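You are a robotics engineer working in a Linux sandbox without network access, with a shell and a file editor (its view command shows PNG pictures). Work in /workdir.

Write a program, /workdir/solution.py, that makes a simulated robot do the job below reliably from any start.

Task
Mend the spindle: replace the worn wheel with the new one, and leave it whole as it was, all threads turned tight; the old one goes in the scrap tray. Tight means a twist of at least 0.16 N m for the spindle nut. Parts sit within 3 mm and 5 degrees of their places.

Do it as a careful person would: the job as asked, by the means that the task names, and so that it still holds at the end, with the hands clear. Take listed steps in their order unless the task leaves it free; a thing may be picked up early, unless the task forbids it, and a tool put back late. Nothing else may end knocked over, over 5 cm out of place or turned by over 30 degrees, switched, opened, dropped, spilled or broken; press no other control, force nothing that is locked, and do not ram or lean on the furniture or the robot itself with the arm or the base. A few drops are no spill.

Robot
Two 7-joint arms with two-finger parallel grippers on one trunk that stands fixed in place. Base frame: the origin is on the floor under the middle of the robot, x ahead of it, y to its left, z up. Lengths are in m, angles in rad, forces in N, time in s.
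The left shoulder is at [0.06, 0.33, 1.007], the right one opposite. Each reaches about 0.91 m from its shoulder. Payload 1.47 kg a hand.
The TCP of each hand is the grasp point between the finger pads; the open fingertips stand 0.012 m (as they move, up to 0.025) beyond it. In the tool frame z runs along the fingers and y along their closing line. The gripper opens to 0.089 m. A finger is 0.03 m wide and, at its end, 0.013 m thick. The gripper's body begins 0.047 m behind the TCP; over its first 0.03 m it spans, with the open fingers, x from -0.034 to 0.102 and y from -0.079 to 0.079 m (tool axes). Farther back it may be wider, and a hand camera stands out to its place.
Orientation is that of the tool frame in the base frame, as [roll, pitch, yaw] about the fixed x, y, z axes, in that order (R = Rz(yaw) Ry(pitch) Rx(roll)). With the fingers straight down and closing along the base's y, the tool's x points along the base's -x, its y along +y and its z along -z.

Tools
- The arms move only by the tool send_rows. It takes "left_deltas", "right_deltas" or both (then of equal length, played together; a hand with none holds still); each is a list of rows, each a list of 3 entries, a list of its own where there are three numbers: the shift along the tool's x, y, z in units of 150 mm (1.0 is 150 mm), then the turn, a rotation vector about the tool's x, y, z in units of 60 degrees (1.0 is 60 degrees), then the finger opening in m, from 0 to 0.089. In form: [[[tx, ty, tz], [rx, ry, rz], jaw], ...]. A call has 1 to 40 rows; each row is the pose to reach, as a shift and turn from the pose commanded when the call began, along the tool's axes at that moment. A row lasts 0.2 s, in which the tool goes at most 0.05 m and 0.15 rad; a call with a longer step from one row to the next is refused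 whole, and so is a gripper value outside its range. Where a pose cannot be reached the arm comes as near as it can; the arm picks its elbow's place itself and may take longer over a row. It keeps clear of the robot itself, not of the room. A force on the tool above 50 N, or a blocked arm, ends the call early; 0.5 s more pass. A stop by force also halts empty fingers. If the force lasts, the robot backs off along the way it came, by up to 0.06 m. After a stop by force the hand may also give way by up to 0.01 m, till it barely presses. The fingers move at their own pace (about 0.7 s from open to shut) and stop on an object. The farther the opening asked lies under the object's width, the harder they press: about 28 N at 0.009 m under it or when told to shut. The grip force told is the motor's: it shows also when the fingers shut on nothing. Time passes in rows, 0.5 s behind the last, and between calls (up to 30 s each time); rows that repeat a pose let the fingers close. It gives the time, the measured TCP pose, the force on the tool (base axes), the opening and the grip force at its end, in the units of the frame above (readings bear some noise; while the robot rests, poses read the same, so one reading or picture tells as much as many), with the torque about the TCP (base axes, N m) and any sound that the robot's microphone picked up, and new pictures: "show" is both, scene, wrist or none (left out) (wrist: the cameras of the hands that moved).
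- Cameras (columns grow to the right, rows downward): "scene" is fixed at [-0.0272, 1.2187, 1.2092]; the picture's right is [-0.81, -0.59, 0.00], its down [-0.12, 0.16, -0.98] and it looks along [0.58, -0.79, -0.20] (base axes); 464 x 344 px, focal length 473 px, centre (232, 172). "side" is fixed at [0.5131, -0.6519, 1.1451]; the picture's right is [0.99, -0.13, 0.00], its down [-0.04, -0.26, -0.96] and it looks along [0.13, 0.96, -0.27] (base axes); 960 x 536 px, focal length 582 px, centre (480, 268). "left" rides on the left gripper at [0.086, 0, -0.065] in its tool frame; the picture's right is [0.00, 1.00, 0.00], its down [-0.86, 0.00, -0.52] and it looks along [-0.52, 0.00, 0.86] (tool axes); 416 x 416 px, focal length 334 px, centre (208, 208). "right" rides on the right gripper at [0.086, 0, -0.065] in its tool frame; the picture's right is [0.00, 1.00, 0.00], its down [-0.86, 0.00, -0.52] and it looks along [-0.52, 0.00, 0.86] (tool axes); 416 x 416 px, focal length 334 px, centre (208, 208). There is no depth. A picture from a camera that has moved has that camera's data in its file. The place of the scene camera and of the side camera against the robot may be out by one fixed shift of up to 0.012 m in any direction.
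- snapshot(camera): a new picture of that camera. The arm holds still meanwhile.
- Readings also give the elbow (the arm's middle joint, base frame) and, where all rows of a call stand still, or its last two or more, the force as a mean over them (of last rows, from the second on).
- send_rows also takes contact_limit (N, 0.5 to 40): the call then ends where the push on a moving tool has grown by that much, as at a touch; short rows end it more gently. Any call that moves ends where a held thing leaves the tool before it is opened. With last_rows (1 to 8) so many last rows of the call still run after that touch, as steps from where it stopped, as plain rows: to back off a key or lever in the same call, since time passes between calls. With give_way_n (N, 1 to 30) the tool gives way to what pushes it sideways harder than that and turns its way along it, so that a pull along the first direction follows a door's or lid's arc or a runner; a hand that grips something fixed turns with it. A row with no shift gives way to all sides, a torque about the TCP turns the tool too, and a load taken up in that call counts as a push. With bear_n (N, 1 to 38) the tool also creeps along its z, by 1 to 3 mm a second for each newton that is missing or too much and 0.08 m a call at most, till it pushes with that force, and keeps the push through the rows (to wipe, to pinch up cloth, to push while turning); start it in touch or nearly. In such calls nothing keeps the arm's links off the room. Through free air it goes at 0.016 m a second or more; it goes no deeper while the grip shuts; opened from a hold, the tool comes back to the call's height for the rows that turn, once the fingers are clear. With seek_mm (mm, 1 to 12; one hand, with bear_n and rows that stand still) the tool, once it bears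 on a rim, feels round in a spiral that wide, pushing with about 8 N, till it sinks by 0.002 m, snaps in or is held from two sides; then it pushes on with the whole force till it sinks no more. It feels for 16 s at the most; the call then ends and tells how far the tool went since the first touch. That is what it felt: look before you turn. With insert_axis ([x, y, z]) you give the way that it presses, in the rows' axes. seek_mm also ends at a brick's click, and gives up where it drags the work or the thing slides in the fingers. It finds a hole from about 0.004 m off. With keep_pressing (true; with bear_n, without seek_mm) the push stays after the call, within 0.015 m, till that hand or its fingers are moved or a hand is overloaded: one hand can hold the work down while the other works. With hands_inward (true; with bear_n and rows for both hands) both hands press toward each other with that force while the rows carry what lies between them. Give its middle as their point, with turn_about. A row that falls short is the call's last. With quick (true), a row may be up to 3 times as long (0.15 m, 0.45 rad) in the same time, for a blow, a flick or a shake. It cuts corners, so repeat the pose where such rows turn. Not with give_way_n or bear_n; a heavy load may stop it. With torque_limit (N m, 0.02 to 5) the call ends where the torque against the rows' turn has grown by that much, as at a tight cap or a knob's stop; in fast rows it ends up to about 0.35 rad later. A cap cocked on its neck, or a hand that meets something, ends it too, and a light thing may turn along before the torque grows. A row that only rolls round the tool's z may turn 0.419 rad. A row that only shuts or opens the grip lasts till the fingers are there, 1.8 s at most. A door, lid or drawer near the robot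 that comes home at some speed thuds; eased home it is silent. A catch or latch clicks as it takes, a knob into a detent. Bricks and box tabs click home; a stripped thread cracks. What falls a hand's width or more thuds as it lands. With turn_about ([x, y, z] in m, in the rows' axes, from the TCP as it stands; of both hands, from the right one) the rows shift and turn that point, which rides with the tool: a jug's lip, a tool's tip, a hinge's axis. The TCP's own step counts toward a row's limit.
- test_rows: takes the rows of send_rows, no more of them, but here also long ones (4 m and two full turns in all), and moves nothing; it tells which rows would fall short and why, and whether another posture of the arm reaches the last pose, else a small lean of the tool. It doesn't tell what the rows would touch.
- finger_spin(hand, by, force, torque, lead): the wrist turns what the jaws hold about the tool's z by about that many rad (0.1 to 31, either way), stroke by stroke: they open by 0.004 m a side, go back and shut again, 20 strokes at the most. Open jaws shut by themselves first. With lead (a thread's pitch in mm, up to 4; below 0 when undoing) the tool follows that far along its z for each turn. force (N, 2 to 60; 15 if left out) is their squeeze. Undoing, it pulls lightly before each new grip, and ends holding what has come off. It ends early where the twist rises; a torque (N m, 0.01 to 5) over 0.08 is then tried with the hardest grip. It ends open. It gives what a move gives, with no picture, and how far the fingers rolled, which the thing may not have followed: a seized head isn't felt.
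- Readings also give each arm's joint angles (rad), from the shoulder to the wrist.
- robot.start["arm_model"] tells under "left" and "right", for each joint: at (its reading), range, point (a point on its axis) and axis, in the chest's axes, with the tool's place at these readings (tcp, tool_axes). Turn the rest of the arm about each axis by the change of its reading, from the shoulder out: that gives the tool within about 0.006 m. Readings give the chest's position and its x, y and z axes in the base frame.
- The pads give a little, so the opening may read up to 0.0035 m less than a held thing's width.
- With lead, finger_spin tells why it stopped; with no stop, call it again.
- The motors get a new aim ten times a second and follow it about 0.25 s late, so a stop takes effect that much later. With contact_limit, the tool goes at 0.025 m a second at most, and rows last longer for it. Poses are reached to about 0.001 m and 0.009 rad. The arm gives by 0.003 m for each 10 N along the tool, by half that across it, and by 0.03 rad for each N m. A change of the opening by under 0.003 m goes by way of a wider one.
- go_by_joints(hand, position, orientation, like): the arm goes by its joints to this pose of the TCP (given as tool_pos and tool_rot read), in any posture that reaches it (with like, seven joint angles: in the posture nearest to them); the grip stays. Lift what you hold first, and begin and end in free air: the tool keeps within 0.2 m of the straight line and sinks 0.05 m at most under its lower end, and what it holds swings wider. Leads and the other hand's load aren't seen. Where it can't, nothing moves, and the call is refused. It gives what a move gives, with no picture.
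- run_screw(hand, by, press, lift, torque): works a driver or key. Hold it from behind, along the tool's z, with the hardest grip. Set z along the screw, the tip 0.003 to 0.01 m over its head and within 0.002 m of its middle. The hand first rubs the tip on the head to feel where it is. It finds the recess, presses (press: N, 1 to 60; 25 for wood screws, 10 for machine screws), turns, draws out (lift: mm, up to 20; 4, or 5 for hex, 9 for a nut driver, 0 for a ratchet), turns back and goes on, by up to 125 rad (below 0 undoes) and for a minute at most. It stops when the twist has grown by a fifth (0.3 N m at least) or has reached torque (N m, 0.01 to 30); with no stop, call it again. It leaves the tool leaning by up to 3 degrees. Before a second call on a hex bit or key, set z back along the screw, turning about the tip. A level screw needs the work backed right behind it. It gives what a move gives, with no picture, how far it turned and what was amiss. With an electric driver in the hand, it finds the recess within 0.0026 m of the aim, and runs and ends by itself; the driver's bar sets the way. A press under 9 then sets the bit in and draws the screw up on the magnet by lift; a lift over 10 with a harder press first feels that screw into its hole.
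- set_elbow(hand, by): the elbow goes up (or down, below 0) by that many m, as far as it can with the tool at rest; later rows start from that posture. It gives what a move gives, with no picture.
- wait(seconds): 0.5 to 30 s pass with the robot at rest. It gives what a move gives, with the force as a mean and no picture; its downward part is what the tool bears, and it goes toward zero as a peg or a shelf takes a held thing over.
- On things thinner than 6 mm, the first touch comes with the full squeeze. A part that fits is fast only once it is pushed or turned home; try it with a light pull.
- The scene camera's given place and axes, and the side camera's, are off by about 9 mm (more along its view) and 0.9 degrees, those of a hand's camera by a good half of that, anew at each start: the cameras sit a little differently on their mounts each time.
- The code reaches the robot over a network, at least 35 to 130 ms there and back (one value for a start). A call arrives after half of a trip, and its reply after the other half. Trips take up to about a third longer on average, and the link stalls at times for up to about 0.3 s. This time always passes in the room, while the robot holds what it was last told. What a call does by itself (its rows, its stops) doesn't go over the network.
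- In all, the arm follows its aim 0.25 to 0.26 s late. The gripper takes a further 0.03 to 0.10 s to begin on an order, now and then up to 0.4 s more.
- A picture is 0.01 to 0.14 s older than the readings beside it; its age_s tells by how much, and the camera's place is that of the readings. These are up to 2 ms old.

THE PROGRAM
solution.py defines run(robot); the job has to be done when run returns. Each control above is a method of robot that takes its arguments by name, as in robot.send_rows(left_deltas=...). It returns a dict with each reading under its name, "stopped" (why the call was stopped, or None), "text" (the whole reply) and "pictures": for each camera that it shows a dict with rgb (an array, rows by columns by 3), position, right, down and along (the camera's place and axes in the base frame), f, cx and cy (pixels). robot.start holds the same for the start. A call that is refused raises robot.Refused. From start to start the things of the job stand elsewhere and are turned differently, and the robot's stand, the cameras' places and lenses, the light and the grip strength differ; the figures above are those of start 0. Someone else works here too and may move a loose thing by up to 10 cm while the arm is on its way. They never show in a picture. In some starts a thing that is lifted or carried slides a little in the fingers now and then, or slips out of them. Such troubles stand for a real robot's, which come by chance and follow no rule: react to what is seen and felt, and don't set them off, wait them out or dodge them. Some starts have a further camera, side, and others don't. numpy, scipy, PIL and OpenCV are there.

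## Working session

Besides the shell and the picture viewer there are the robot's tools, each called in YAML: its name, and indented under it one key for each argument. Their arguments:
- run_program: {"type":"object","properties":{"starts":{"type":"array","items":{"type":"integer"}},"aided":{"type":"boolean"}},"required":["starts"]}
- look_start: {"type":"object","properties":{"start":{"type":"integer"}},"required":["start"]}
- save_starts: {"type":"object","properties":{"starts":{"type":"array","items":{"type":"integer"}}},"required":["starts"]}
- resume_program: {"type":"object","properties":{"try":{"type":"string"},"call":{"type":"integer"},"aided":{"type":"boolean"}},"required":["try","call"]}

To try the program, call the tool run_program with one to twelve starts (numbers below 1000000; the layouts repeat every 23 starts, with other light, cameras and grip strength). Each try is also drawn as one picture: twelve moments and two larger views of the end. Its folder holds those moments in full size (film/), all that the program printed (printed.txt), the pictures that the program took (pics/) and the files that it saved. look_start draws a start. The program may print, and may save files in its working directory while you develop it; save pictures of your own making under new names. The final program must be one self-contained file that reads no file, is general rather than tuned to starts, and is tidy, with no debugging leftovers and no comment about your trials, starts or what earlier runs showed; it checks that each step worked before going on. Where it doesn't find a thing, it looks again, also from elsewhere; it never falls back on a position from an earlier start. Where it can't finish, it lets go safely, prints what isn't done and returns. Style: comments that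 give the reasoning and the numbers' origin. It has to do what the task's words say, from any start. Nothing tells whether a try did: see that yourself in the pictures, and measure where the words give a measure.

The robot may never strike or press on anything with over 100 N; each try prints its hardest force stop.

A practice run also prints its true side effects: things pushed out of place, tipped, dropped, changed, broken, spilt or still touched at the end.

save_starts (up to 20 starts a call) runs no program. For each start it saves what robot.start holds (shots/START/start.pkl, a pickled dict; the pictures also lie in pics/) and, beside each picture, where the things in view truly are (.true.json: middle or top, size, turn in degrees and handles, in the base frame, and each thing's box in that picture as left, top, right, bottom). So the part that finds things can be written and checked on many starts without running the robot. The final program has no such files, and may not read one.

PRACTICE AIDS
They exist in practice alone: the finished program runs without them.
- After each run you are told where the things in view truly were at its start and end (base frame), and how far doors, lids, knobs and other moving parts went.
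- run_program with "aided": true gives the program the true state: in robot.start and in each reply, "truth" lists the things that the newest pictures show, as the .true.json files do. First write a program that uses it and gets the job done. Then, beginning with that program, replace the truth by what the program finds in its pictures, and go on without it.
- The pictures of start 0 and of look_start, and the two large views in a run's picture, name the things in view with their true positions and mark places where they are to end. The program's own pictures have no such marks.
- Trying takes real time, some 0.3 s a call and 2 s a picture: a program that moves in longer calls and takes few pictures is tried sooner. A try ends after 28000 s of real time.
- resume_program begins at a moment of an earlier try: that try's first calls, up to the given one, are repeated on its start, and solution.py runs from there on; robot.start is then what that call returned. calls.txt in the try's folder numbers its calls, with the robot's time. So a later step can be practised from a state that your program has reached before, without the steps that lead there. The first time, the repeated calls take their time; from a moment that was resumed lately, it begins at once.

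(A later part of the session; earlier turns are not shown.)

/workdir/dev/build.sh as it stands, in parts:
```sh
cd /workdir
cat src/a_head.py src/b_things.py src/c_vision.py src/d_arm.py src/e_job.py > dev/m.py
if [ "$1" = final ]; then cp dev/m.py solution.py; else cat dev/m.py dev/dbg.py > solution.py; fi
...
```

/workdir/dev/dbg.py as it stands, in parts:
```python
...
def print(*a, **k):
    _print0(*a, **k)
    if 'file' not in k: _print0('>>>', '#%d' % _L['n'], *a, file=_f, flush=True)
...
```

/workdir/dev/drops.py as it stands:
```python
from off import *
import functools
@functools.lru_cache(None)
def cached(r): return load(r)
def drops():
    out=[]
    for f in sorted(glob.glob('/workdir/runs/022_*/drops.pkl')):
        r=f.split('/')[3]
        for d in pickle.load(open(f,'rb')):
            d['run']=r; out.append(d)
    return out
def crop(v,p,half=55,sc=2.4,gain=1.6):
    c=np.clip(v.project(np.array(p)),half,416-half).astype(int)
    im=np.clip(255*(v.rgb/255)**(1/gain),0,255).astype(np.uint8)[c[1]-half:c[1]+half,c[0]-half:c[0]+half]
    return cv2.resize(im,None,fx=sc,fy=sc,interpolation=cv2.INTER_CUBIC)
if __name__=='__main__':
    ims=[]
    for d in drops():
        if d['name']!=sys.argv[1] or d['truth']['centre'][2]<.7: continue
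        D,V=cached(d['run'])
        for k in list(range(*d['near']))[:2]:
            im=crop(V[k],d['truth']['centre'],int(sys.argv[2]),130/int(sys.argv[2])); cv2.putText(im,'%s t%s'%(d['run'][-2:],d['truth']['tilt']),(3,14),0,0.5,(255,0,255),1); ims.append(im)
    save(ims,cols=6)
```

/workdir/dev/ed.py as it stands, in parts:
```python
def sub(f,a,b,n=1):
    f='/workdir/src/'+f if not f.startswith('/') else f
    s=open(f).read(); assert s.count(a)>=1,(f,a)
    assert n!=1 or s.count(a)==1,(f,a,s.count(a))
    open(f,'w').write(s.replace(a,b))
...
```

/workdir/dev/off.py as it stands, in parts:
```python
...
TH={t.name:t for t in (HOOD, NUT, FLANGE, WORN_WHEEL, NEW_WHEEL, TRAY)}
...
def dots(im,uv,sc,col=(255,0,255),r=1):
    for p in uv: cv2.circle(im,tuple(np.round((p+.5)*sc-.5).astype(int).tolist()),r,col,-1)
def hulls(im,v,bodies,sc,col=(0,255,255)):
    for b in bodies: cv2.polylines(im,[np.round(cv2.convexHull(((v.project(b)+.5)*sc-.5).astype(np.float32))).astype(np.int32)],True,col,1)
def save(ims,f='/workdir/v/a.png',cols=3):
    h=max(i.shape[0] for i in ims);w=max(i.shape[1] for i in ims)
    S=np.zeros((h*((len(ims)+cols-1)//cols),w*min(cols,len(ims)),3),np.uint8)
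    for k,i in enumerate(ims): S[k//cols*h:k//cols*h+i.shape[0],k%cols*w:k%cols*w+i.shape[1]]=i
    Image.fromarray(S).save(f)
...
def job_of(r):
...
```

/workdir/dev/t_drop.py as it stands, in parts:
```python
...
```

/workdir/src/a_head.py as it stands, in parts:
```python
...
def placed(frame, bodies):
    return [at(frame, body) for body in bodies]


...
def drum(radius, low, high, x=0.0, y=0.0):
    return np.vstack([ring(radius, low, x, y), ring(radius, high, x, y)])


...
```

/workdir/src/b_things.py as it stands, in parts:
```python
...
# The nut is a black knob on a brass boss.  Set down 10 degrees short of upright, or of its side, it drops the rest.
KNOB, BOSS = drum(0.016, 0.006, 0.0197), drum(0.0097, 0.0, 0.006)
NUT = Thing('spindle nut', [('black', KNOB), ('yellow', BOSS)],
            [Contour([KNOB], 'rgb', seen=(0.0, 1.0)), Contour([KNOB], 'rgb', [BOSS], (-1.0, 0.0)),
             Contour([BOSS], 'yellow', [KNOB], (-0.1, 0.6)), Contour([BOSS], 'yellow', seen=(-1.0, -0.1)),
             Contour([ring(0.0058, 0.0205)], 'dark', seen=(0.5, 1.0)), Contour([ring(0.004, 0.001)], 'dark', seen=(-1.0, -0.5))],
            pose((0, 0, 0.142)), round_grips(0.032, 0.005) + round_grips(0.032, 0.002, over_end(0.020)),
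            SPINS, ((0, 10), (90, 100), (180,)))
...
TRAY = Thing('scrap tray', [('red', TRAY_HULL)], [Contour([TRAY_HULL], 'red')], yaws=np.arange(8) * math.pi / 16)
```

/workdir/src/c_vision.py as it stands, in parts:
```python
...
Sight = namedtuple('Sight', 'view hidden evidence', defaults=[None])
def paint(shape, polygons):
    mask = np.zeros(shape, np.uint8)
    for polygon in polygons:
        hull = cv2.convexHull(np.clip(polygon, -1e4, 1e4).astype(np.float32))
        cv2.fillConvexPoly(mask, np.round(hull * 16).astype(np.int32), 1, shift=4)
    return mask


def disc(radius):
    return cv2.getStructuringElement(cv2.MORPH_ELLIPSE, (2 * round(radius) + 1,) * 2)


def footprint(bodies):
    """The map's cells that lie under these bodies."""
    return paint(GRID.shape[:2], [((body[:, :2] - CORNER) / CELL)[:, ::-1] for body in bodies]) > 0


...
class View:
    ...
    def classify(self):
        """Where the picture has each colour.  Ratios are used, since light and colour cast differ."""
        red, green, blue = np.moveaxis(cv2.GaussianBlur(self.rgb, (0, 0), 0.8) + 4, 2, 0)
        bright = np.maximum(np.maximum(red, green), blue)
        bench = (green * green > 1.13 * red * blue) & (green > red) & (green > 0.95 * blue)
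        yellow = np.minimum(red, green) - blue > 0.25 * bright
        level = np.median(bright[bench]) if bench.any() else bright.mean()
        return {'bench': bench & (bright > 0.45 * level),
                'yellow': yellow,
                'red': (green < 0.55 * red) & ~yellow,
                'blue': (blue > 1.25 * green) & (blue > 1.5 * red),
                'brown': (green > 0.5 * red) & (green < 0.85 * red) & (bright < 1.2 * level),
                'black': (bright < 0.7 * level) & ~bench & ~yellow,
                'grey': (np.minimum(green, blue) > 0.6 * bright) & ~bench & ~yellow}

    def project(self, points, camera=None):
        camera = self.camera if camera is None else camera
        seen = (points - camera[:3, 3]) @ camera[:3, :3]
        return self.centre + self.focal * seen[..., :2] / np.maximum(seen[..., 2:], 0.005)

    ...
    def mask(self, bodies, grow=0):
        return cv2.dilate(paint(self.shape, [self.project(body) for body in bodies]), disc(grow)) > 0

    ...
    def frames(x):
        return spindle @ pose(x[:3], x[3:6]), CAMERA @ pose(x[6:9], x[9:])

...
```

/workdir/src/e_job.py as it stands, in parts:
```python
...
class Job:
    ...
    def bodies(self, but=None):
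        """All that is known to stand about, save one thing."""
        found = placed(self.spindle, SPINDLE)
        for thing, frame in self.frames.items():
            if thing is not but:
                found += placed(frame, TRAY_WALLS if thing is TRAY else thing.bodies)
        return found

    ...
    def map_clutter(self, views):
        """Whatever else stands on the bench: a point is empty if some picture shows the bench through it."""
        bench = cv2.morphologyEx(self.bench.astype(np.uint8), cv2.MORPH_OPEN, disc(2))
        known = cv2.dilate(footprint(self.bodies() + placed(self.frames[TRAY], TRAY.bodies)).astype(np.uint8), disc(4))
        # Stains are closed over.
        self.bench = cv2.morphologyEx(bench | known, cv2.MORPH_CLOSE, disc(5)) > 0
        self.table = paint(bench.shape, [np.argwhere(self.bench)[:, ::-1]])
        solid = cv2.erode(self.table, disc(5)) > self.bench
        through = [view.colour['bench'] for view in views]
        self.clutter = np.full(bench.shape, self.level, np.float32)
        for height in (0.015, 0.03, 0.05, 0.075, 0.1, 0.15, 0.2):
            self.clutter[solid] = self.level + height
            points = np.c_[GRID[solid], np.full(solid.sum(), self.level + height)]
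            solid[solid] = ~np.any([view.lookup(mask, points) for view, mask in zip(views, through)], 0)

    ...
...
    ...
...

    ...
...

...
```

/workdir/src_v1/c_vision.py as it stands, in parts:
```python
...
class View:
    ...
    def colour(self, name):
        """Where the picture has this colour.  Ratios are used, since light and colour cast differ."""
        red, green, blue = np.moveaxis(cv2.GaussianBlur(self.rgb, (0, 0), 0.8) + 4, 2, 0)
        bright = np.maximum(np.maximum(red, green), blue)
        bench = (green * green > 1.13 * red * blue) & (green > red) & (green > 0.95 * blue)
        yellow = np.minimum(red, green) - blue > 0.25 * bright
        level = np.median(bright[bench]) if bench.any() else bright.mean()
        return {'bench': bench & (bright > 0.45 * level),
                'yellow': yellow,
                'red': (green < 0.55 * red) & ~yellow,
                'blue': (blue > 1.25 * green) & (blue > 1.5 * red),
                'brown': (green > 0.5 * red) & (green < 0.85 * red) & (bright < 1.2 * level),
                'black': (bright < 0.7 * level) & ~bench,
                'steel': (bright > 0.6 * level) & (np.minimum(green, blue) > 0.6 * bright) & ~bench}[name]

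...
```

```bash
        for failure in self.failures:
            costs = costs + 1.5 * (np.linalg.norm((tools - failure)[:, :3, 3], axis=1) < 0.04) * (angle_between(tools, failure) < 0.4)
        for _, room, k in sorted((costs[k] + ROOMS[room], room, k) for k in np.flatnonzero(possible) for room in ROOMS):
            points = hand(k) if possible[k] else None
            if points is not None:
                # The fingers need no room in height: they come down by touch, just over what the part lies on.
                there = at(tools[k], points)
                if np.all(there[:, 2] > obstacles[room][cells(there)] + room * (points[:, 2] <= -0.047)):
                    possible[k] = False
                    yield k

    def releases(self, part, obstacles, grip, in_hand, target, reserve=0.0):
        """Frames, the handiest first, at which a part held so can be let go at the target; only the hood's seat fixes its turn."""
        keyed = part is HOOD and np.allclose(target, self.seat(HOOD))
        if grip.firm or not keyed:
            centre = at(target, part.centre)
            frames = target[None] if keyed else pose(centre) @ SPINS @ pose(-centre) @ target
            for k in self.usable(part, obstacles, frames @ inv(in_hand), 0.0, lambda k: hand_points(grip.width, SPARE), reserve):
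                yield frames[k]

    def planner(self, part, obstacles, targets):
        """A function that gives, for a frame of the part, the best grip that also serves at one of the targets, or None.

        With the grip comes the frame, among those that the part has alike, to which it belongs.
        """
        @functools.lru_cache(maxsize=None)
        def hand(number):
            grip = part.grips[number]
            for target in targets:
                for _ in self.releases(part, obstacles, grip, inv(grip.tool), target, 0.012):
                    return hand_points(grip.width, WIDE)
            return None

        def plan(frame):
            count = len(part.grips)
            tools = (frame @ part.likes[:, None] @ np.array([grip.tool for grip in part.grips])).reshape(-1, 4, 4)
            costs = np.tile([grip.cost for grip in part.grips], len(part.likes))
            for k in self.usable(part, obstacles, tools, costs, lambda k: hand(k % count)):
                return part.grips[k % count], frame @ part.likes[k // count]
            return None

        return plan

    def plan_grip(self, part, site):
        """A grip that serves at the site, else one with which the part can be laid on the bench as well as may be."""
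        obstacles = self.obstacles(part)
        spots = list(self.free_spots(part))[:3]
        aims = [[spot @ rest for spot in spots] for way in part.rests for rest in way]
        if site != 'bench':
            aims.insert(0, [self.seat(part) if site == 'spindle' else self.in_tray()])
        return next(filter(None, (self.planner(part, obstacles, targets)(self.frames[part]) for targets in aims)), None)

    def plan_draw(self, part):
        """Tool poses that have one fingertip on a part, and that draw it up to 6 cm into the open and nearer the arm."""
        corners = at(self.frames[part], part.corners)
        place = np.r_[self.centre(part)[:2], corners[:, 2].max()]
        heights, obstacles = self.heights(part), self.obstacles(part)
        room = distance_from(heights > self.ground(place) + 0.003) - part.radius
        score = (np.minimum(distance_from(heights > self.level + 0.06), 0.14) + np.minimum(distance_from(self.table == 0), 0.08)
                 - np.maximum(0, np.linalg.norm(GRID - self.arm.shoulder[:2], axis=2) - 0.65))
        ways = [end * np.linspace(0, 1, 7)[:, None] for end in ring(0.06, 0.0)]
        ways = [way for way in ways if room[cells(place + way[1:])].min() > min(0.005, room[cells(place)])]
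        tools = np.vstack([pose(place) @ SPINS @ hand_down(0, lean) @ pose((PAD * (lean > 0), side * (OPEN / 2 + 0.004), -fingertip(OPEN)))
                           for lean in np.radians(np.arange(0, 51, 5)) for side in (-1, 1)])

        def clear(tools):
            return self.usable(part, obstacles, tools, 0.0, lambda k: hand_points(OPEN, 0.0))

        for way in sorted(ways, key=lambda way: -score[cells(place + way[-1])])[:4]:
            for k in itertools.islice(clear(tools), 30):
                path = pose(way) @ tools[k]
                if len(list(clear(path))) == len(path):
                    return path[0], path[-1]
        raise Trouble(f'there is no clear way for the hand to the {part.name}')

''')
sub('e_job.py',"candidates(view, HOOD, point[2] - 0.75 * HOOD.height, view.hidden(), near)","candidates(view, HOOD, view.colour['yellow'], point[2] - 0.75 * HOOD.height, near)")
sub('e_job.py',"fit(view, HOOD.contours, frame, (0.03, 0.03, 0.03, 0.002, 0.002, 0.3), view.hidden(), search)","fit([Sight(view, view.hidden())], HOOD, frame, (0.03, 0.03, 0.03, 0.002, 0.002, 0.3), search)")
sub('c_vision.py',"'view hidden evidence')","'view hidden evidence', defaults=[None])")
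sub('e_job.py',"        self.frames = {part: self.seat(part) for part in (HOOD, NUT, FLANGE, WORN_WHEEL)}\n","        self.frames = {part: self.seat(part) for part in (HOOD, NUT, FLANGE, WORN_WHEEL)}\n        self.fitted = set(self.frames)\n")
between('e_job.py',"    # ------------------------------------------------------------ finding a thing","    # ------------------------------------------------------------ taking up",'''    # ------------------------------------------------------------ finding a thing

    def sight(self, view, thing, z, doubtful=False):
        """A picture made ready for a thing whose middle is at height z.  What known things explain tells nothing."""
        pieces = list(zip(SPINDLE_COLOURS, placed(self.spindle, SPINDLE)))
        for other, frame in self.frames.items():
            if other not in (thing, TRAY):
                pieces += zip(other.colours, placed(frame, other.bodies))
        blind = view.hidden(self.load(view))
        hidden = blind | view.mask([body for _, body in pieces if body[:, 2].max() > z], 3)
        explained = blind | doubtful
        for colour in {colour for colour, _ in pieces}:
            explained |= view.colour[colour] & view.mask([body for other, body in pieces if other == colour], 3)
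        return Sight(view, hidden, np.int8([np.where(view.colour[colour], ~explained, -1 * ~hidden) for colour in thing.colours]))

    def cluttered(self, view):
        """Where a picture shows things that are no part of the job, or what lies beyond the bench."""
        pixels = np.stack(np.meshgrid(*map(np.arange, view.shape[::-1])), -1)
        masks = [self.clutter[cells(view.cast(pixels, z))] > z for z in self.level + np.array([0.001, 0.01, 0.025, 0.045, 0.07])]
        return np.any(masks, 0) | (self.table[cells(view.cast(pixels, self.level))] == 0)

    def recognise(self, sights, thing, starts, spread):
        """Note the thing's frame if it fits from one of these starts, both by its edges and by its colours."""
        results = [fit(sights, thing, start, spread) for start in starts]
        results = [(frame, share) for frame, share in results if share > FITS and looks_right(sights, thing, frame)]
        if results:
            frame = max(results, key=lambda result: result[1])[0]
            # Of two like faces the upper one is called its top.
            self.frames[thing] = max(frame @ thing.likes[::len(SPINS)], key=lambda like: like[2, 2])
        return bool(results)

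    def spot(self, view, thing):
        """Find a thing that lies the proper way up, on the bench or in the tray, in this picture."""
        sight = self.sight(view, thing, self.level + 0.009)
        # Printed pictures and things on the floor have no bench next to them.
        beside = view.colour['bench'] | view.colour['red'] | view.mask(placed(self.spindle, [BASE_PLATE]), 2)
        allowed = cv2.blur(view.plan(beside, self.level).astype(np.float32), (2 * round(thing.radius / CELL) + 9,) * 2) > 0.25
        allowed &= np.linalg.norm(GRID - self.spindle[:2, 3], axis=2) < 0.55
        for frame in candidates(view, thing, (sight.evidence[0] > 0) & ~sight.hidden, self.level, allowed):
            if thing is not TRAY:
                frame = raised(frame, self.ground(frame[:3, 3]) - self.level)
            if self.recognise([sight], thing, [frame], ON_GROUND):
                return True
        return False

    def on_spindle(self, part):
        """Look whether the part is on the spindle, at its seat or a little over it."""
        self.travel(self.over(self.spindle @ hand_down(0, 0.1)))
        frames = [raised(self.seat(part), by) for by in (0.0, NUT_LOOSE)]
        return self.recognise([self.sight(self.arm.look(), part, at(frames[0], part.centre)[2])], part, frames, ON_SPINDLE)

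    def look_from(self, tools):
        views = []
        for tool in tools:
            self.travel(tool)
            views.append(self.arm.look())
        return views

    def guesses(self, views, part):
        sights = [self.sight(view, part, self.level + 0.009, self.cluttered(view)) for view in views]
        return tumbled_candidates(sights, part, self.level)

    def inspect(self, part, point):
        """Look at a place from several sides for a part that may lie any way up."""
        views = self.look_from(self.around(point))
        guesses = self.guesses(views, part)
        if not len(guesses):
            return False
        z = max(self.level + 0.009, at(guesses[0], part.centre)[2])
        return self.recognise([self.sight(view, part, z) for view in views], part, guesses, TUMBLED)

    def search(self, thing):
        """Look for a thing that is not where it was thought to be: about there, then all over the bench."""
        if thing in self.frames:
            self.lost_at = self.centre(thing)
        self.frames.pop(thing, None)
        self.fitted.discard(thing)
        if thing is not TRAY:
            if np.linalg.norm((self.lost_at - self.spindle[:3, 3])[:2]) < 0.06 and self.on_spindle(thing):
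                return
            if self.inspect(thing, np.r_[self.lost_at[:2], self.level]):
                return
        views = self.look_from(self.stations())
        if any(self.spot(view, thing) for view in views):
            return
        if thing is not TRAY:
            places = []
            for guess in self.guesses(views, thing):
                place = at(guess, thing.centre)
                if all(np.linalg.norm(place - other) > 0.05 for other in places):
                    places.append(place)
            if any(self.inspect(thing, place) for place in places[:3]):
                return
        raise Trouble(f'the {thing.name} is nowhere to be seen')

    def look_at(self, thing):
        """Find a thing again from where the hand is, or else search it; tells whether it was in sight."""
        view = self.arm.look()
        if thing is not TRAY and not self.lies_flat(thing):
            if self.recognise([self.sight(view, thing, self.centre(thing)[2])], thing, [self.frames[thing]], ON_GROUND):
                return True
        if self.spot(view, thing):
            return True
        self.search(thing)
        return False

''')
between('e_job.py',"    # ------------------------------------------------------------ taking up",None,'''    # ------------------------------------------------------------ taking up

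    def take_hold(self, part, grip, frame):
        self.held, self.grip, self.in_hand = part, grip, inv(self.arm.aim) @ frame
        del self.frames[part]
        self.fitted.discard(part)

    def close_on(self, part, grip, frame):
        tool = frame @ grip.tool
        if self.arm.touch(tool) and self.arm.aim[2, 3] > tool[2, 3] + 0.003:
            raise Trouble(f'the fingers met something over the {part.name}')
        self.arm.move(jaw=0.0)
        # The pads may read up to 3.5 mm under the part's width.
        if abs(self.arm.reading('width') - grip.width + 0.001) > 0.004:
            self.arm.move(jaw=grip.width + SPARE)
            raise Trouble(f'the fingers did not shut across the {part.name}')
        self.take_hold(part, grip, frame)

    def spin_nut(self, turns, torque):
        """The hand drifts as it spins, so it is set anew for each call.  This one height holds the nut tight or loose."""
        grip = NUT.grips[0]
        tool = raised(self.seat(NUT), 0.005) @ grip.tool
        self.arm.settle(raised(tool, 0.04))
        self.go(tool, jaw=grip.width + SPARE)
        self.arm.spin(turns, torque)
        reply = self.arm.reply['text']
        self.threaded = 'come off' not in reply
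        if not self.threaded:
            self.arm.jaw = 0.0
            self.take_hold(NUT, grip, raised(self.seat(NUT), NUT_LOOSE) @ upright((0, 0, 0), heading(self.arm.aim) - heading(tool)))
        self.go(raised(self.arm.aim, 0.04), step=0.01)
        return reply

    def unscrew(self):
        """The nut is some six turns on.  If it has not come off after ten, it may have been loose all along."""
        for _ in range(5):
            self.spin_nut(-2, 0.6)
            if self.held:
                return
        self.threaded = False
        self.search(NUT)

    def draw_out(self, part, start, end):
        """Where the hand has no room round a part, a fingertip pressed on it with 4 N slides it along."""
        self.go(raised(start, 0.015))
        if not self.arm.touch(raised(start, -0.012)):
            raise Trouble(f'the fingertip missed the {part.name}')
        shift = end @ inv(start)
        self.arm.move(shift @ self.arm.aim, step=0.004, bear_n=4, insert_axis=(-self.arm.aim[2, :3]).tolist())
        self.frames[part] = shift @ self.frames[part]
        self.go(raised(self.arm.aim, 0.05))
        self.look_at(part)

    def lift(self, part):
        """A pull of 25 N is more than the hood's catch needs; what holds beyond it is let go again."""
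        stuck = self.arm.move(raised(self.arm.aim, 0.05), step=0.005, contact_limit=25)
        self.check_hold()
        if stuck:
            self.threaded |= part is NUT and self.arm.aim[2, 3] > self.level + 0.1
            self.let_go(self.arm.aim @ self.in_hand)
            raise Trouble(f'the {part.name} is stuck')

    def take_up(self, part, site):
        """Someone may have moved a loose part: look on the way down, and start anew unless it is where the hand is aimed."""
        before, plan = self.frames[part], self.plan_grip(part, site)
        if plan is None:
            ends = self.plan_draw(part)
            self.arm.jaw = OPEN
            self.travel(raised(ends[0], 0.07))
            if self.look_at(part) and apart(before, self.frames[part]) < 0.012:
                self.draw_out(part, *(pose((self.frames[part] - before)[:3, 3]) @ end for end in ends))
            return
        grip, frame = plan
        self.arm.jaw = grip.width + WIDE
        if part in self.fitted or self.aloft(part):
            self.travel(raised(frame @ grip.tool, 0.03))
            if part is NUT and self.threaded:
                return self.unscrew()
        else:
            self.travel(raised(frame @ grip.tool, 0.07))
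            if not self.look_at(part):
                return
            planned, likes = frame, self.frames[part] @ part.likes
            frame = likes[angle_between(likes, planned).argmin()]
            if apart(frame, planned) > 0.012 or angle_between(frame, planned) > 0.2:
                return
        self.go(raised(frame @ grip.tool, 0.025))
        self.close_on(part, grip, frame)
        self.lift(part)

    # ------------------------------------------------------------ putting down

    def measure_hold(self, view):
        """Where the held part lies in the fingers now; it may have swung about their closing line."""
        starts = [view.tool @ pose(turn=(0, swing, 0)) @ self.in_hand for swing in (0.0, -0.2, 0.2)]
        results = [fit([Sight(view, view.hidden())], self.held, start, IN_FINGERS, 18, view.tool) for start in starts]
        frame, share = max(results, key=lambda result: result[1])
        if share > FITS:
            self.in_hand = inv(view.tool) @ frame
        return share > FITS

    def free_spots(self, part):
        """Places on bare bench, best first: roomy, beside the spindle, and well within reach."""
        free = self.bench & (self.heights(part) <= self.level + 1e-4)
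        free &= ~footprint(placed(self.frames[TRAY], TRAY.bodies))
        room = distance_from(~free) - part.radius
        stretch = np.linalg.norm(GRID - self.arm.shoulder[:2], axis=2)
        inland = distance_from(self.table == 0)
        score = (np.minimum(room, 0.05) + 0.5 * np.minimum(inland, 0.13) - np.maximum(0, stretch - 0.63)
                 - 0.15 * np.linalg.norm(GRID - self.spindle[:2, 3], axis=2) - 10 * (room < 0.015))
        for _ in range(8):
            cell = np.unravel_index(score.argmax(), score.shape)
            if score[cell] > -1:
                yield upright((*GRID[cell], self.level), heading(self.spindle))
            score[np.linalg.norm(GRID - GRID[cell], axis=2) < 0.05] = -10

    def is_bare(self, view, part, frame):
        under = cv2.dilate(footprint(placed(frame, part.bodies)).astype(np.uint8), disc(7)) > 0
        shown = view.plan(~view.hidden(self.load(view) + placed(self.spindle, SPINDLE)), self.level)
        return np.sum(under & shown & ~view.plan(view.colour['bench'], self.level)) * CELL ** 2 < 0.0004

    def release_at(self, target):
        for frame in self.releases(self.held, self.obstacles(self.held), self.grip, self.in_hand, target):
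            return frame
        raise BadGrip(f'the grip on the {self.held.name} does not serve where it is to go')

    def hover(self, frame, height):
        """Carry the held part to this height over a frame."""
        self.travel(raised(frame @ inv(self.in_hand), height))

    def let_go(self, frame):
        part, self.held = self.held, None
        self.frames[part] = frame
        self.go(self.arm.aim, jaw=self.grip.width + SPARE)
        self.go(raised(self.arm.aim, 0.06), step=0.015)

    def lower(self, target):
        part = self.held
        self.hover(target, 0.03)
        self.measure_hold(self.arm.look())
        tool = target @ inv(self.in_hand)
        self.go(raised(tool, 0.012))
        touched = self.arm.touch(raised(tool, -0.012))
        self.check_hold()
        if not touched or self.arm.aim[2, 3] > tool[2, 3] + 0.007:
            raise Trouble(f'the {part.name} did not come down where it should')
        self.let_go(target)
        self.look_at(part)

    def bench_frames(self, part):
        """Frames, best first, at which the held part can be laid down: the proper way up, or else
        a way and turn from which the next grip can right it further, or at last just as it is held."""
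        obstacles, spots = self.obstacles(part), list(self.free_spots(part))
        for k, way in enumerate(part.rests + [[part.lying(hand_down(0) @ self.in_hand)]]):
            odd = 0 < k < len(part.rests)
            onward = self.planner(part, obstacles, [spot @ rest for spot in spots[:3] for rest in part.rests[k - 1]])
            for rest, spot in itertools.product(way, spots):
                frames = self.releases(part, obstacles, self.grip, self.in_hand, spot @ rest)
                yield from itertools.islice((frame for frame in frames if not odd or onward(frame @ inv(rest) @ way[0])), 1)

    def put_on_bench(self):
        part = self.held
        for frame in itertools.islice(self.bench_frames(part), TRIES):
            self.travel(self.over(frame @ inv(self.in_hand)))
            if self.is_bare(self.arm.look(), part, frame):
                return self.lower(frame)
        raise Trouble(f'there is no free spot for the {part.name}')

    def put_in_tray(self):
        before = self.frames[TRAY]
        self.hover(self.release_at(self.in_tray()), 0.13)
        if self.look_at(TRAY) and apart(before, self.frames[TRAY]) < 0.012:
            self.lower(self.release_at(self.in_tray()))

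    # ------------------------------------------------------------ putting together

    def gap(self, seat):
        """How far the held part is over its seat."""
        return (self.arm.felt() @ self.in_hand)[2, 3] - seat[2, 3]

    def offer(self, seat, clear):
        """Measure the held part over its seat, and lower it by touch; till it is clear over the seat it meets nothing."""
        self.hover(seat, clear + 0.02)
        if not self.measure_hold(self.arm.look()):
            raise BadGrip(f'the {self.held.name} cannot be made out in the fingers')
        seat = self.release_at(seat)
        tool = seat @ inv(self.in_hand)
        self.go(raised(tool, clear + 0.005))
        self.arm.touch(raised(tool, -0.004))
        self.check_hold()
        return seat

    def leave_fitted(self, seat):
        """Let go, and see that the part sits as the task asks: within 3 mm and 5 degrees."""
        part = self.held
        self.let_go(seat)
        if not self.on_spindle(part):
            return self.search(part)
        if np.linalg.norm((self.frames[part] - seat)[:3, 3]) < 0.003 and tilt(self.frames[part]) < math.radians(5):
            self.frames[part] = seat
            self.fitted.add(part)

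    def put_on_shaft(self):
        part = self.held
        seat = self.release_at(raised(self.seat(part), NUT_LOOSE if part is NUT else 0.0))
        seat = self.offer(seat, self.level + SHAFT_TIP - seat[2, 3])
        # It may stand on the shaft's tip or on the shoulder under the thread; feeling round finds the way on.
        for _ in range(2):
            if self.gap(seat) > 0.0025:
                self.arm.bear(6, seek_mm=4)
                self.check_hold()
        if self.gap(seat) > 0.0025:
            raise Trouble(f'the {part.name} does not go down the shaft')
        self.leave_fitted(seat)

    def put_on_column(self):
        # The pins are 9 mm long.  A wider spiral than 3 mm could slide them off the column's top.
        seat = self.offer(self.release_at(self.seat(HOOD)), 0.010)
        snapped = self.arm.says('snap')
        if self.gap(seat) > 0.005:
            self.arm.bear(12, seek_mm=3)
            snapped = self.arm.says('snap')
        for force in (12, 20):
            if not snapped and self.gap(seat) < 0.005:
                self.arm.bear(force)
                snapped = self.arm.says('snap')
        self.check_hold()
        if not snapped:
            raise Trouble('the dust hood does not snap into the column')
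        self.leave_fitted(seat)

    def tighten(self):
        """Turn the nut till the twist rises, and see that it has come down on the flange; else begin again."""
        for _ in range(3):
            tight = any('rose to the torque' in self.spin_nut(2, TIGHT) for _ in range(6))
            if tight and self.on_spindle(NUT) and abs((self.frames[NUT] - self.seat(NUT))[2, 3]) < 0.003:
                return
            print('Trying again: the spindle nut is not down tight.')
            self.search(NUT)
            self.threaded = self.aloft(NUT)
            self.bring(NUT, 'spindle')
        raise GiveUp('the spindle nut does not get tight')

    # ------------------------------------------------------------ the steps

    def put(self, site):
        try:
            if site == 'tray':
                return self.put_in_tray()
            if site == 'spindle':
                return self.put_on_column() if self.held is HOOD else self.put_on_shaft()
        except BadGrip as trouble:
            print(f'Setting it down for a new grip: {trouble}.')
        return self.put_on_bench()

    def bring(self, part, site):
        """Take a part to the bench, the tray or the spindle, from wherever it is or gets to."""
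        for _ in range(TRIES):
            try:
                if TRAY not in self.frames:
                    self.search(TRAY)
                if not self.held and part not in self.frames:
                    self.search(part)
                if not self.held and self.site(part) != site:
                    self.take_up(part, site)
                if self.held:
                    self.put(site)
                if not self.held and self.site(part) == site:
                    return
            except Trouble as trouble:
                print(f'Trying again: {trouble}.')
                self.failures.append(self.arm.aim)
                self.arm.move(self.over(self.arm.aim), step=0.015)
                if not self.held:
                    self.arm.move(jaw=OPEN)
                self.arm.settle(self.arm.aim)
        raise GiveUp(f'the {part.name} could not be brought to the {site}')

    def steps(self):
        yield 'find the spindle, the new wheel and the tray', self.survey
        for part in (HOOD, NUT, FLANGE):
            yield f'take off the {part.name}', lambda part=part: self.bring(part, 'bench')
        yield 'scrap the worn wheel', lambda: self.bring(WORN_WHEEL, 'tray')
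        for part in (NEW_WHEEL, FLANGE, NUT):
            yield f'put on the {part.name}', lambda part=part: self.bring(part, 'spindle')
        yield 'tighten the spindle nut', self.tighten
        yield 'put on the dust hood', lambda: self.bring(HOOD, 'spindle')

    def withdraw(self):
        """Set down what is still held, and take the hand up and back from the work."""
        for _ in range(3):
            try:
                if self.held:
                    self.put_on_bench()
            except Trouble as trouble:
                print(f'While setting down: {trouble}.')
        if self.spindle is not None:
            self.arm.move(self.over(self.arm.aim))
            self.arm.move(self.spindle @ pose((-0.15, 0, 0.36)) @ hand_down(0, NADIR))


def run(robot):
    job = Job(robot)
    steps = list(job.steps())
    try:
        while steps:
            steps[0][1]()
            steps.pop(0)
    except (GiveUp, Trouble, robot.Refused) as reason:
        print(f'Stopped: {reason}.')
        print('Not done: ' + '; '.join(name for name, _ in steps) + '.')
    job.withdraw()
''')
sub('/workdir/dev/off.py',"view.colour('bench')","view.colour['bench']")
sub('/workdir/dev/off.py',"    j.bench=","    j.fitted=set(j.frames)\n    j.bench=")
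sub('/workdir/dev/off.py',"    for c in TH[name].contours:\n        p,n=trace(v,c,frame,hidden); dots(im,v.project(at(frame,p)),sc,r=0 if sc<1.5 else 1)","    for c in shown(v,name,frame):\n        p,n=trace(v,c,frame,hidden); dots(im,v.project(at(frame,p)),sc,r=0 if sc<1.5 else 1)")
sub('/workdir/dev/off.py',"    cs=TH[name].contours\n","    cs=shown(v,name,frame)\n")
sub('/workdir/dev/off.py',"def overlay(","def shown(v,name,frame):\n    w=at(inv(frame),v.camera[:3,3]); w=w[2]/np.linalg.norm(w); return [c for c in TH[name].contours if c.seen[0]<w<=c.seen[1]]\ndef overlay(")
E
cd /workdir && bash dev/build.sh && cat > dev/t_drop.py <<'E'
from drops import *
import time, multiprocessing as mp
C={'dust hood': (-0.023, 0, -0.0025), 'spindle nut': (0, 0, 0.01), 'clamp flange': (0, 0, 0.005)}
def setup(d,j,D):
    """known frames as they truly were, where the truth tells"""
    j.frames={TH[k]:f for k,f in d['known'].items()}
    j.frames.pop(TH[d['name']],None)
def one(r):
    j,D,V=job_of(r); out=[]; found={}
    for d in [d for d in drops() if d['run']==r]:
        t=d['truth']; part=TH[d['name']]
        setup(d,j,D); j.frames.update(found)
        if t['centre'][2]<.7: 
            g=j.guesses(V[slice(*d['far'])],part); out.append((r[-2:],part.name,'FLOOR',[j.spot(v,part) for v in V[slice(*d['far'])]])); continue
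        t0=time.time(); res=[]
        for kind in ('far','near'):
            views=V[slice(*d[kind])]
            g=j.guesses(views,part); c=C.get(part.name,(0,0,.008))
            e=[np.linalg.norm(at(f,c)-t['centre'])*1000 for f in g]
            res.append('%s %d: %s'%(kind,len(views),np.round(e[:3]).astype(int)))
        if len(g):
            z=max(j.level+.009,at(g[0],part.centre)[2]); S=[j.sight(v,part,z) for v in views]
            F=[fit(S,part,f,TUMBLED) for f in g]
            f,sh=max(F,key=lambda x:x[1]); ay,no=votes(S,part,f[None])[:,0]
            ok=j.recognise(S,part,g,TUMBLED)
            if ok: f=found[part]=j.frames[part]
            res.append('%s share %.2f aye %.2f no %.2f err %s tilt %.0f/%d'%('ok ' if ok else 'BAD',sh,ay,no,np.round((at(f,c)-t['centre'])*1000).astype(int),math.degrees(tilt(f)),t['tilt']))
        out.append((r[-2:],part.name[:9],*res,'%.0fs'%(time.time()-t0)))
    return out
if __name__=='__main__':
    runs=sorted({d['run'] for d in drops()})
    cv2.setNumThreads(1)
    with mp.Pool(os.cpu_count() if 0 else 4) as p:
        for o in p.imap(one,runs):
            for l in o: print(*l)
E
nproc; cd dev && time OMP_NUM_THREADS=1 OPENBLAS_NUM_THREADS=1 python3 t_drop.py 2>&1 | tail -60
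```

```text
1572 solution.py
2
23 dust hood far 4: [ 3  7 29] near 3: [ 5  7 27] ok  share 0.97 aye 1.23 no 0.07 err [ 0  0 -2] tilt 179/180 12s
23 spindle n far 4: [ 8 87 15] near 3: [6 6 5] BAD share 0.82 aye 0.27 no 0.13 err [-1  0  1] tilt 169/180 12s
23 clamp fla far 4: [1 1 1] near 3: [3 3 2] ok  share 1.00 aye 1.28 no 0.11 err [ 0  1 -1] tilt 2/0 12s
23 worn whee far 4: [18 17 14] near 4: [6 9 6] ok  share 0.93 aye 1.11 no 0.25 err [0 0 0] tilt 3/180 16s
23 new wheel far 4: [132 132 131] near 4: [  3   1 126] ok  share 0.85 aye 1.34 no 0.02 err [1 0 1] tilt 0/180 14s
24 dust hood far 4: [ 5 22 32] near 4: [ 8 12 26] ok  share 0.94 aye 1.17 no 0.13 err [1 0 0] tilt 18/17 15s
24 spindle n far 4: [18  5  9] near 4: [ 92 107  96] BAD share 0.00 aye 0.03 no 0.00 err [-61  66 -20] tilt 28/90 12s
24 clamp fla far 4: [7 1 7] near 4: [2 3 3] ok  share 1.00 aye 1.24 no 0.06 err [ 2  0 -1] tilt 1/180 16s
24 worn whee far 4: [5 4 6] near 3: [5 5 9] ok  share 0.97 aye 1.12 no 0.24 err [1 1 0] tilt 3/0 13s
24 new wheel far 4: [2 2 3] near 3: [2 2] ok  share 0.90 aye 1.35 no 0.01 err [ 1  0 -1] tilt 0/0 10s
25 dust hood FLOOR [False, False, False, False]
25 spindle nut FLOOR [False, False, False, False]
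25 clamp fla far 4: [2 7 2] near 3: [3 2 5] ok  share 0.95 aye 0.95 no 0.07 err [0 0 0] tilt 3/180 12s
25 worn whee far 4: [7 9 8] near 3: [8 7 4] ok  share 1.00 aye 1.08 no 0.25 err [ 0  0 -1] tilt 2/0 14s
26 dust hood far 4: [ 8 39  6] near 4: [ 6  1 38] ok  share 0.96 aye 1.20 no 0.18 err [0 0 0] tilt 17/17 14s
26 spindle n far 4: [203 147 187] near 3: [  1 119 121] BAD share 0.96 aye 0.80 no 0.38 err [ 0  0 -1] tilt 179/180 11s
26 clamp fla far 4: [2 5 5] near 3: [2 3 1] ok  share 0.99 aye 1.04 no 0.06 err [0 1 0] tilt 2/180 13s
26 worn whee far 4: [40 13 27] near 4: [ 3  7 21] ok  share 0.77 aye 0.66 no 0.16 err [0 0 0] tilt 89/90 14s
26 new wheel far 4: [ 2 16  9] near 1: [35 16 20] ok  share 0.91 aye 1.33 no 0.04 err [  6  -4 -16] tilt 11/0 6s
28 dust hood far 3: [25  3 31] near 4: [ 3 10 29] BAD share 0.85 aye 0.92 no 0.31 err [-1  0  0] tilt 35/34 12s
28 spindle n far 3: [ 5 12  4] near 3: [  2 308 322] BAD share 0.96 aye 0.66 no 0.51 err [-1 -1  0] tilt 178/180 7s
29 dust hood far 4: [76 26 40] near 4: [70 53 63] ok  share 0.83 aye 1.16 no 0.15 err [-39  -1 -43] tilt 133/180 15s
29 spindle n far 4: [538 499 519] near 3: [  1 318 308] BAD share 1.00 aye 0.81 no 0.36 err [ 1  0 -1] tilt 179/180 10s
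29 clamp fla far 4: [5 6 1] near 3: [2 2 3] ok  share 1.00 aye 0.85 no 0.02 err [ 0 -1 -1] tilt 5/180 10s
29 worn whee far 4: [5 3 5] near 3: [3 4 2] ok  share 0.94 aye 1.08 no 0.23 err [-1  0  2] tilt 3/0 11s
29 new wheel FLOOR [False, False, False, False]
30 dust hood far 4: [ 6  8 24] near 3: [ 7  8 22] ok  share 0.94 aye 1.19 no 0.18 err [-1  0  1] tilt 18/17 12s
30 spindle n far 4: [ 1 13  3] near 3: [  1   2 215] BAD share 0.97 aye 0.73 no 0.45 err [ 0 -1  1] tilt 179/180 8s
30 clamp fla far 4: [3 2 4] near 3: [2 2 2] ok  share 0.99 aye 1.15 no 0.03 err [ 0 -1  1] tilt 18/163 11s
30 worn whee far 4: [9 5 7] near 3: [ 5 11  7] ok  share 0.80 aye 0.85 no 0.21 err [0 0 0] tilt 8/171 9s
30 new wheel far 4: [ 9  8 18] near 4: [2 1 1] ok  share 0.90 aye 1.06 no 0.29 err [0 0 1] tilt 1/0 13s
34 dust hood far 4: [ 4 42 31] near 3: [ 5 30 37] ok  share 0.74 aye 0.72 no 0.10 err [-1  1  0] tilt 112/114 12s
34 spindle n far 4: [357 359 369] near 3: [3 4 5] BAD share 0.97 aye 0.85 no 0.32 err [0 0 1] tilt 179/180 8s
34 clamp fla far 4: [5 5 3] near 3: [3 2 7] ok  share 1.00 aye 0.66 no 0.01 err [0 0 1] tilt 8/0 11s
34 worn whee far 4: [10  9  7] near 3: [7 7 7] BAD share 1.00 aye 1.03 no 0.33 err [0 0 0] tilt 1/0 10s
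34 new wheel far 4: [ 75 217 220] near 3: [13  3  9] BAD share 0.71 aye 0.98 no 0.37 err [0 0 0] tilt 2/180 9s
38 dust hood far 4: [ 8 43 35] near 4: [ 3  7 21] ok  share 0.81 aye 0.78 no 0.09 err [-1 -1  0] tilt 112/114 14s
38 spindle n far 4: [42 63 44] near 4: [6 6 3] ok  share 0.68 aye 0.47 no 0.13 err [1 0 4] tilt 35/0 11s
38 clamp fla far 4: [3 4 2] near 3: [2 3 1] ok  share 1.00 aye 1.31 no 0.08 err [ 0  0 -1] tilt 1/180 10s
38 worn whee far 4: [4 3 7] near 3: [2 7 5] ok  share 0.87 aye 1.03 no 0.26 err [0 0 1] tilt 16/165 10s
38 new wheel far 4: [1 2 1] near 3: [7 8 2] ok  share 0.76 aye 1.03 no 0.22 err [0 1 0] tilt 9/180 10s
39 dust hood far 4: [ 6 23 26] near 4: [11  2 28] ok  share 0.92 aye 1.20 no 0.07 err [ 0  0 -1] tilt 179/180 8s
39 spindle n far 4: [222 226 236] near 4: [  1 172 159] BAD share 0.92 aye 0.57 no 0.29 err [ 1  0 -1] tilt 89/90 5s
39 clamp fla far 4: [5 5 4] near 3: [3 5 4] ok  share 0.82 aye 0.96 no 0.15 err [0 0 1] tilt 33/146 6s
39 worn whee far 4: [16 10 12] near 4: [7 7 6] BAD share 1.00 aye 1.03 no 0.32 err [0 0 0] tilt 1/0 7s
40 dust hood far 4: [32 26 24] near 4: [ 2 11 27] ok  share 0.90 aye 0.91 no 0.18 err [-1  0  0] tilt 25/24 6s
40 spindle n far 4: [3 5 5] near 3: [1 4 8] BAD share 0.68 aye 0.50 no 0.14 err [-1 -2 -2] tilt 118/98 5s
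40 clamp fla far 4: [5 6 4] near 3: [3 1 1] ok  share 1.00 aye 1.31 no 0.08 err [ 0  0 -2] tilt 1/180 6s
40 worn whee far 4: [3 8 5] near 3: [9 7 8] BAD share 0.96 aye 1.01 no 0.32 err [0 0 0] tilt 178/0 6s
real	2m39.167s
user	4m35.111s
sys	0m30.867s
```

```bash
cd /workdir/dev && python3 - <<'E'
from drops import *
ims=[]
sel=[('26','spindle nut'),('28','spindle nut'),('30','spindle nut'),('39','spindle nut'),('24','spindle nut'),('34','worn wheel'),('40','worn wheel'),('34','new wheel'),('28','dust hood')]
for s,n in sel:
    d=[d for d in drops() if d['run'][-2:]==s and d['name']==n][0]; D,V=cached(d['run'])
    v=V[d['near'][0]+1]; half={'s':30,'w':42,'n':42,'d':75}[n[0]]
    c=np.clip(v.project(np.array(d['truth']['centre'])),half,416-half).astype(int); sl=np.s_[c[1]-half:c[1]+half,c[0]-half:c[0]+half]
    cl=np.zeros((416,416,3),np.uint8)
    for k,col in (('grey',(170,170,170)),('black',(70,70,70)),('bench',(0,140,0)),('brown',(140,70,20)),('red',(255,0,0)),('blue',(0,0,255)),('yellow',(255,255,0))): cl[v.colour[k]]=col
    ims+=[cv2.resize(x,(240,240),interpolation=cv2.INTER_NEAREST) for x in (v.rgb[sl].astype(np.uint8),cl[sl])]
    if n[0]=='s':
        p=v.rgb[sl]; print(s,'bench',np.median(v.rgb[v.colour['bench']],0),'row',p[half+6,half-12:half+13:4].astype(int).tolist())
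save(ims,cols=6)
E
```

```text
26 bench [107. 132. 116.] row [[56, 58, 56], [67, 65, 66], [24, 13, 0], [73, 50, 0], [42, 25, 0], [69, 67, 67], [75, 73, 72]]
28 bench [74. 93. 81.] row [[40, 46, 44], [31, 29, 25], [103, 79, 31], [139, 109, 41], [98, 77, 28], [30, 24, 13], [32, 33, 33]]
30 bench [106. 125. 105.] row [[56, 56, 53], [63, 58, 56], [38, 28, 11], [47, 30, 0], [50, 40, 25], [64, 59, 57], [63, 59, 56]]
39 bench [108. 134. 116.] row [[45, 52, 49], [33, 31, 18], [203, 180, 92], [136, 108, 33], [88, 67, 12], [69, 63, 26], [84, 101, 84]]
24 bench [ 97. 113.  95.] row [[54, 52, 52], [65, 62, 59], [37, 35, 32], [29, 27, 25], [40, 40, 41], [35, 33, 33], [33, 31, 30]]
```

View /workdir/v/a.png

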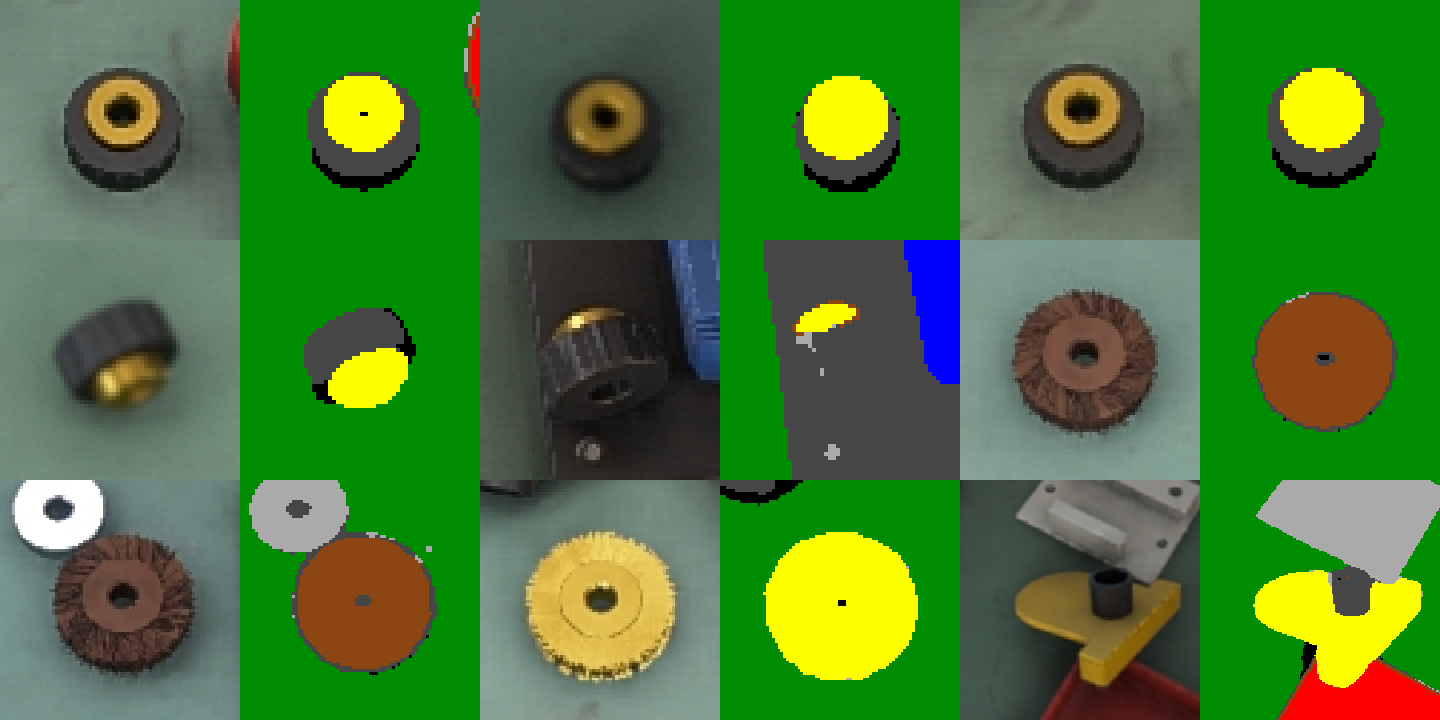

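```bash
cd /workdir/dev && python3 - <<'E'
from ed import *
sub('c_vision.py',"""        return {'bench': bench & (bright > 0.45 * level),""","""        bench &= bright > 0.45 * level
        return {'bench': bench,""")
sub('c_vision.py',"'black': (bright < 0.7 * level) & ~bench & ~yellow,","'black': (bright < 0.7 * level) & ~bench,")
sub('e_job.py',"""        return Sight(view, hidden, np.int8([np.where(view.colour[colour], ~explained, -1 * ~hidden) for colour in thing.colours]))
""","""        # Colours run into each other over some 2 px.
        evidence = np.int8([1 * (view.colour[colour] & ~explained) - (~hidden & ~grown(view.colour[colour], 2))
                            for colour in thing.colours])
        evidence[:, [0, -1]] = evidence[:, :, [0, -1]] = 0
        return Sight(view, hidden, evidence)
""")
sub('c_vision.py',"def footprint(","def grown(mask, radius):\n    return cv2.dilate(mask.astype(np.uint8), disc(radius)) > 0\n\n\ndef footprint(")
sub('c_vision.py',"        return cv2.dilate(paint(self.shape, [self.project(body) for body in bodies]), disc(grow)) > 0","        return grown(paint(self.shape, [self.project(body) for body in bodies]), grow)")
sub('e_job.py',"under = cv2.dilate(footprint(placed(frame, part.bodies)).astype(np.uint8), disc(7)) > 0","under = grown(footprint(placed(frame, part.bodies)), 7)")
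sub('e_job.py',"known = cv2.dilate(footprint(self.bodies() + placed(self.frames[TRAY], TRAY.bodies)).astype(np.uint8), disc(4))","known = grown(footprint(self.bodies() + placed(self.frames[TRAY], TRAY.bodies)), 4)")
sub('b_things.py',"drum(0.0097, 0.0, 0.006)","drum(0.010, 0.0, 0.006)")
E
cd /workdir && bash dev/build.sh && cd dev && cat > t_ev.py <<'E'
from drops import *
from t_drop import setup
ims=[]
for a in sys.argv[1:]:
    s,n,kind,k=a.split(':')
    d=[d for d in drops() if d['run'][-2:]==s and d['name'].startswith(n)][0]; j,D,V=job_of(d['run']); setup(d,j,D); part=TH[d['name']]
    views=V[slice(*d[kind])]; g=j.guesses(views,part); v=views[int(k)]
    S=j.sight(v,part,j.level+.009,j.cluttered(v))
    im=v.rgb.astype(np.uint8).copy(); im[S.evidence[0]>0]=(255,0,255)
    if part is NUT: im[S.evidence[1]>0]=(0,255,255)
    im[j.cluttered(v)]//=2
    im=cv2.resize(im,None,fx=1.25,fy=1.25)
    for i,f in enumerate(g[:4]): hulls(im,v,placed(f,part.bodies),1.25,(255,255,0) if i==0 else (255,120,0))
    dots(im,v.project(np.array([d['truth']['centre']])),1.25,(0,255,0),2); cv2.putText(im,a,(3,14),0,0.5,(255,255,255),1)
    ims.append(im)
save(ims,cols=3)
E
python3 t_ev.py 26:sp:far:2 29:sp:far:0 34:sp:far:2 39:sp:far:0 29:du:near:0 23:new:far:2
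```

```text
1581 solution.py
```

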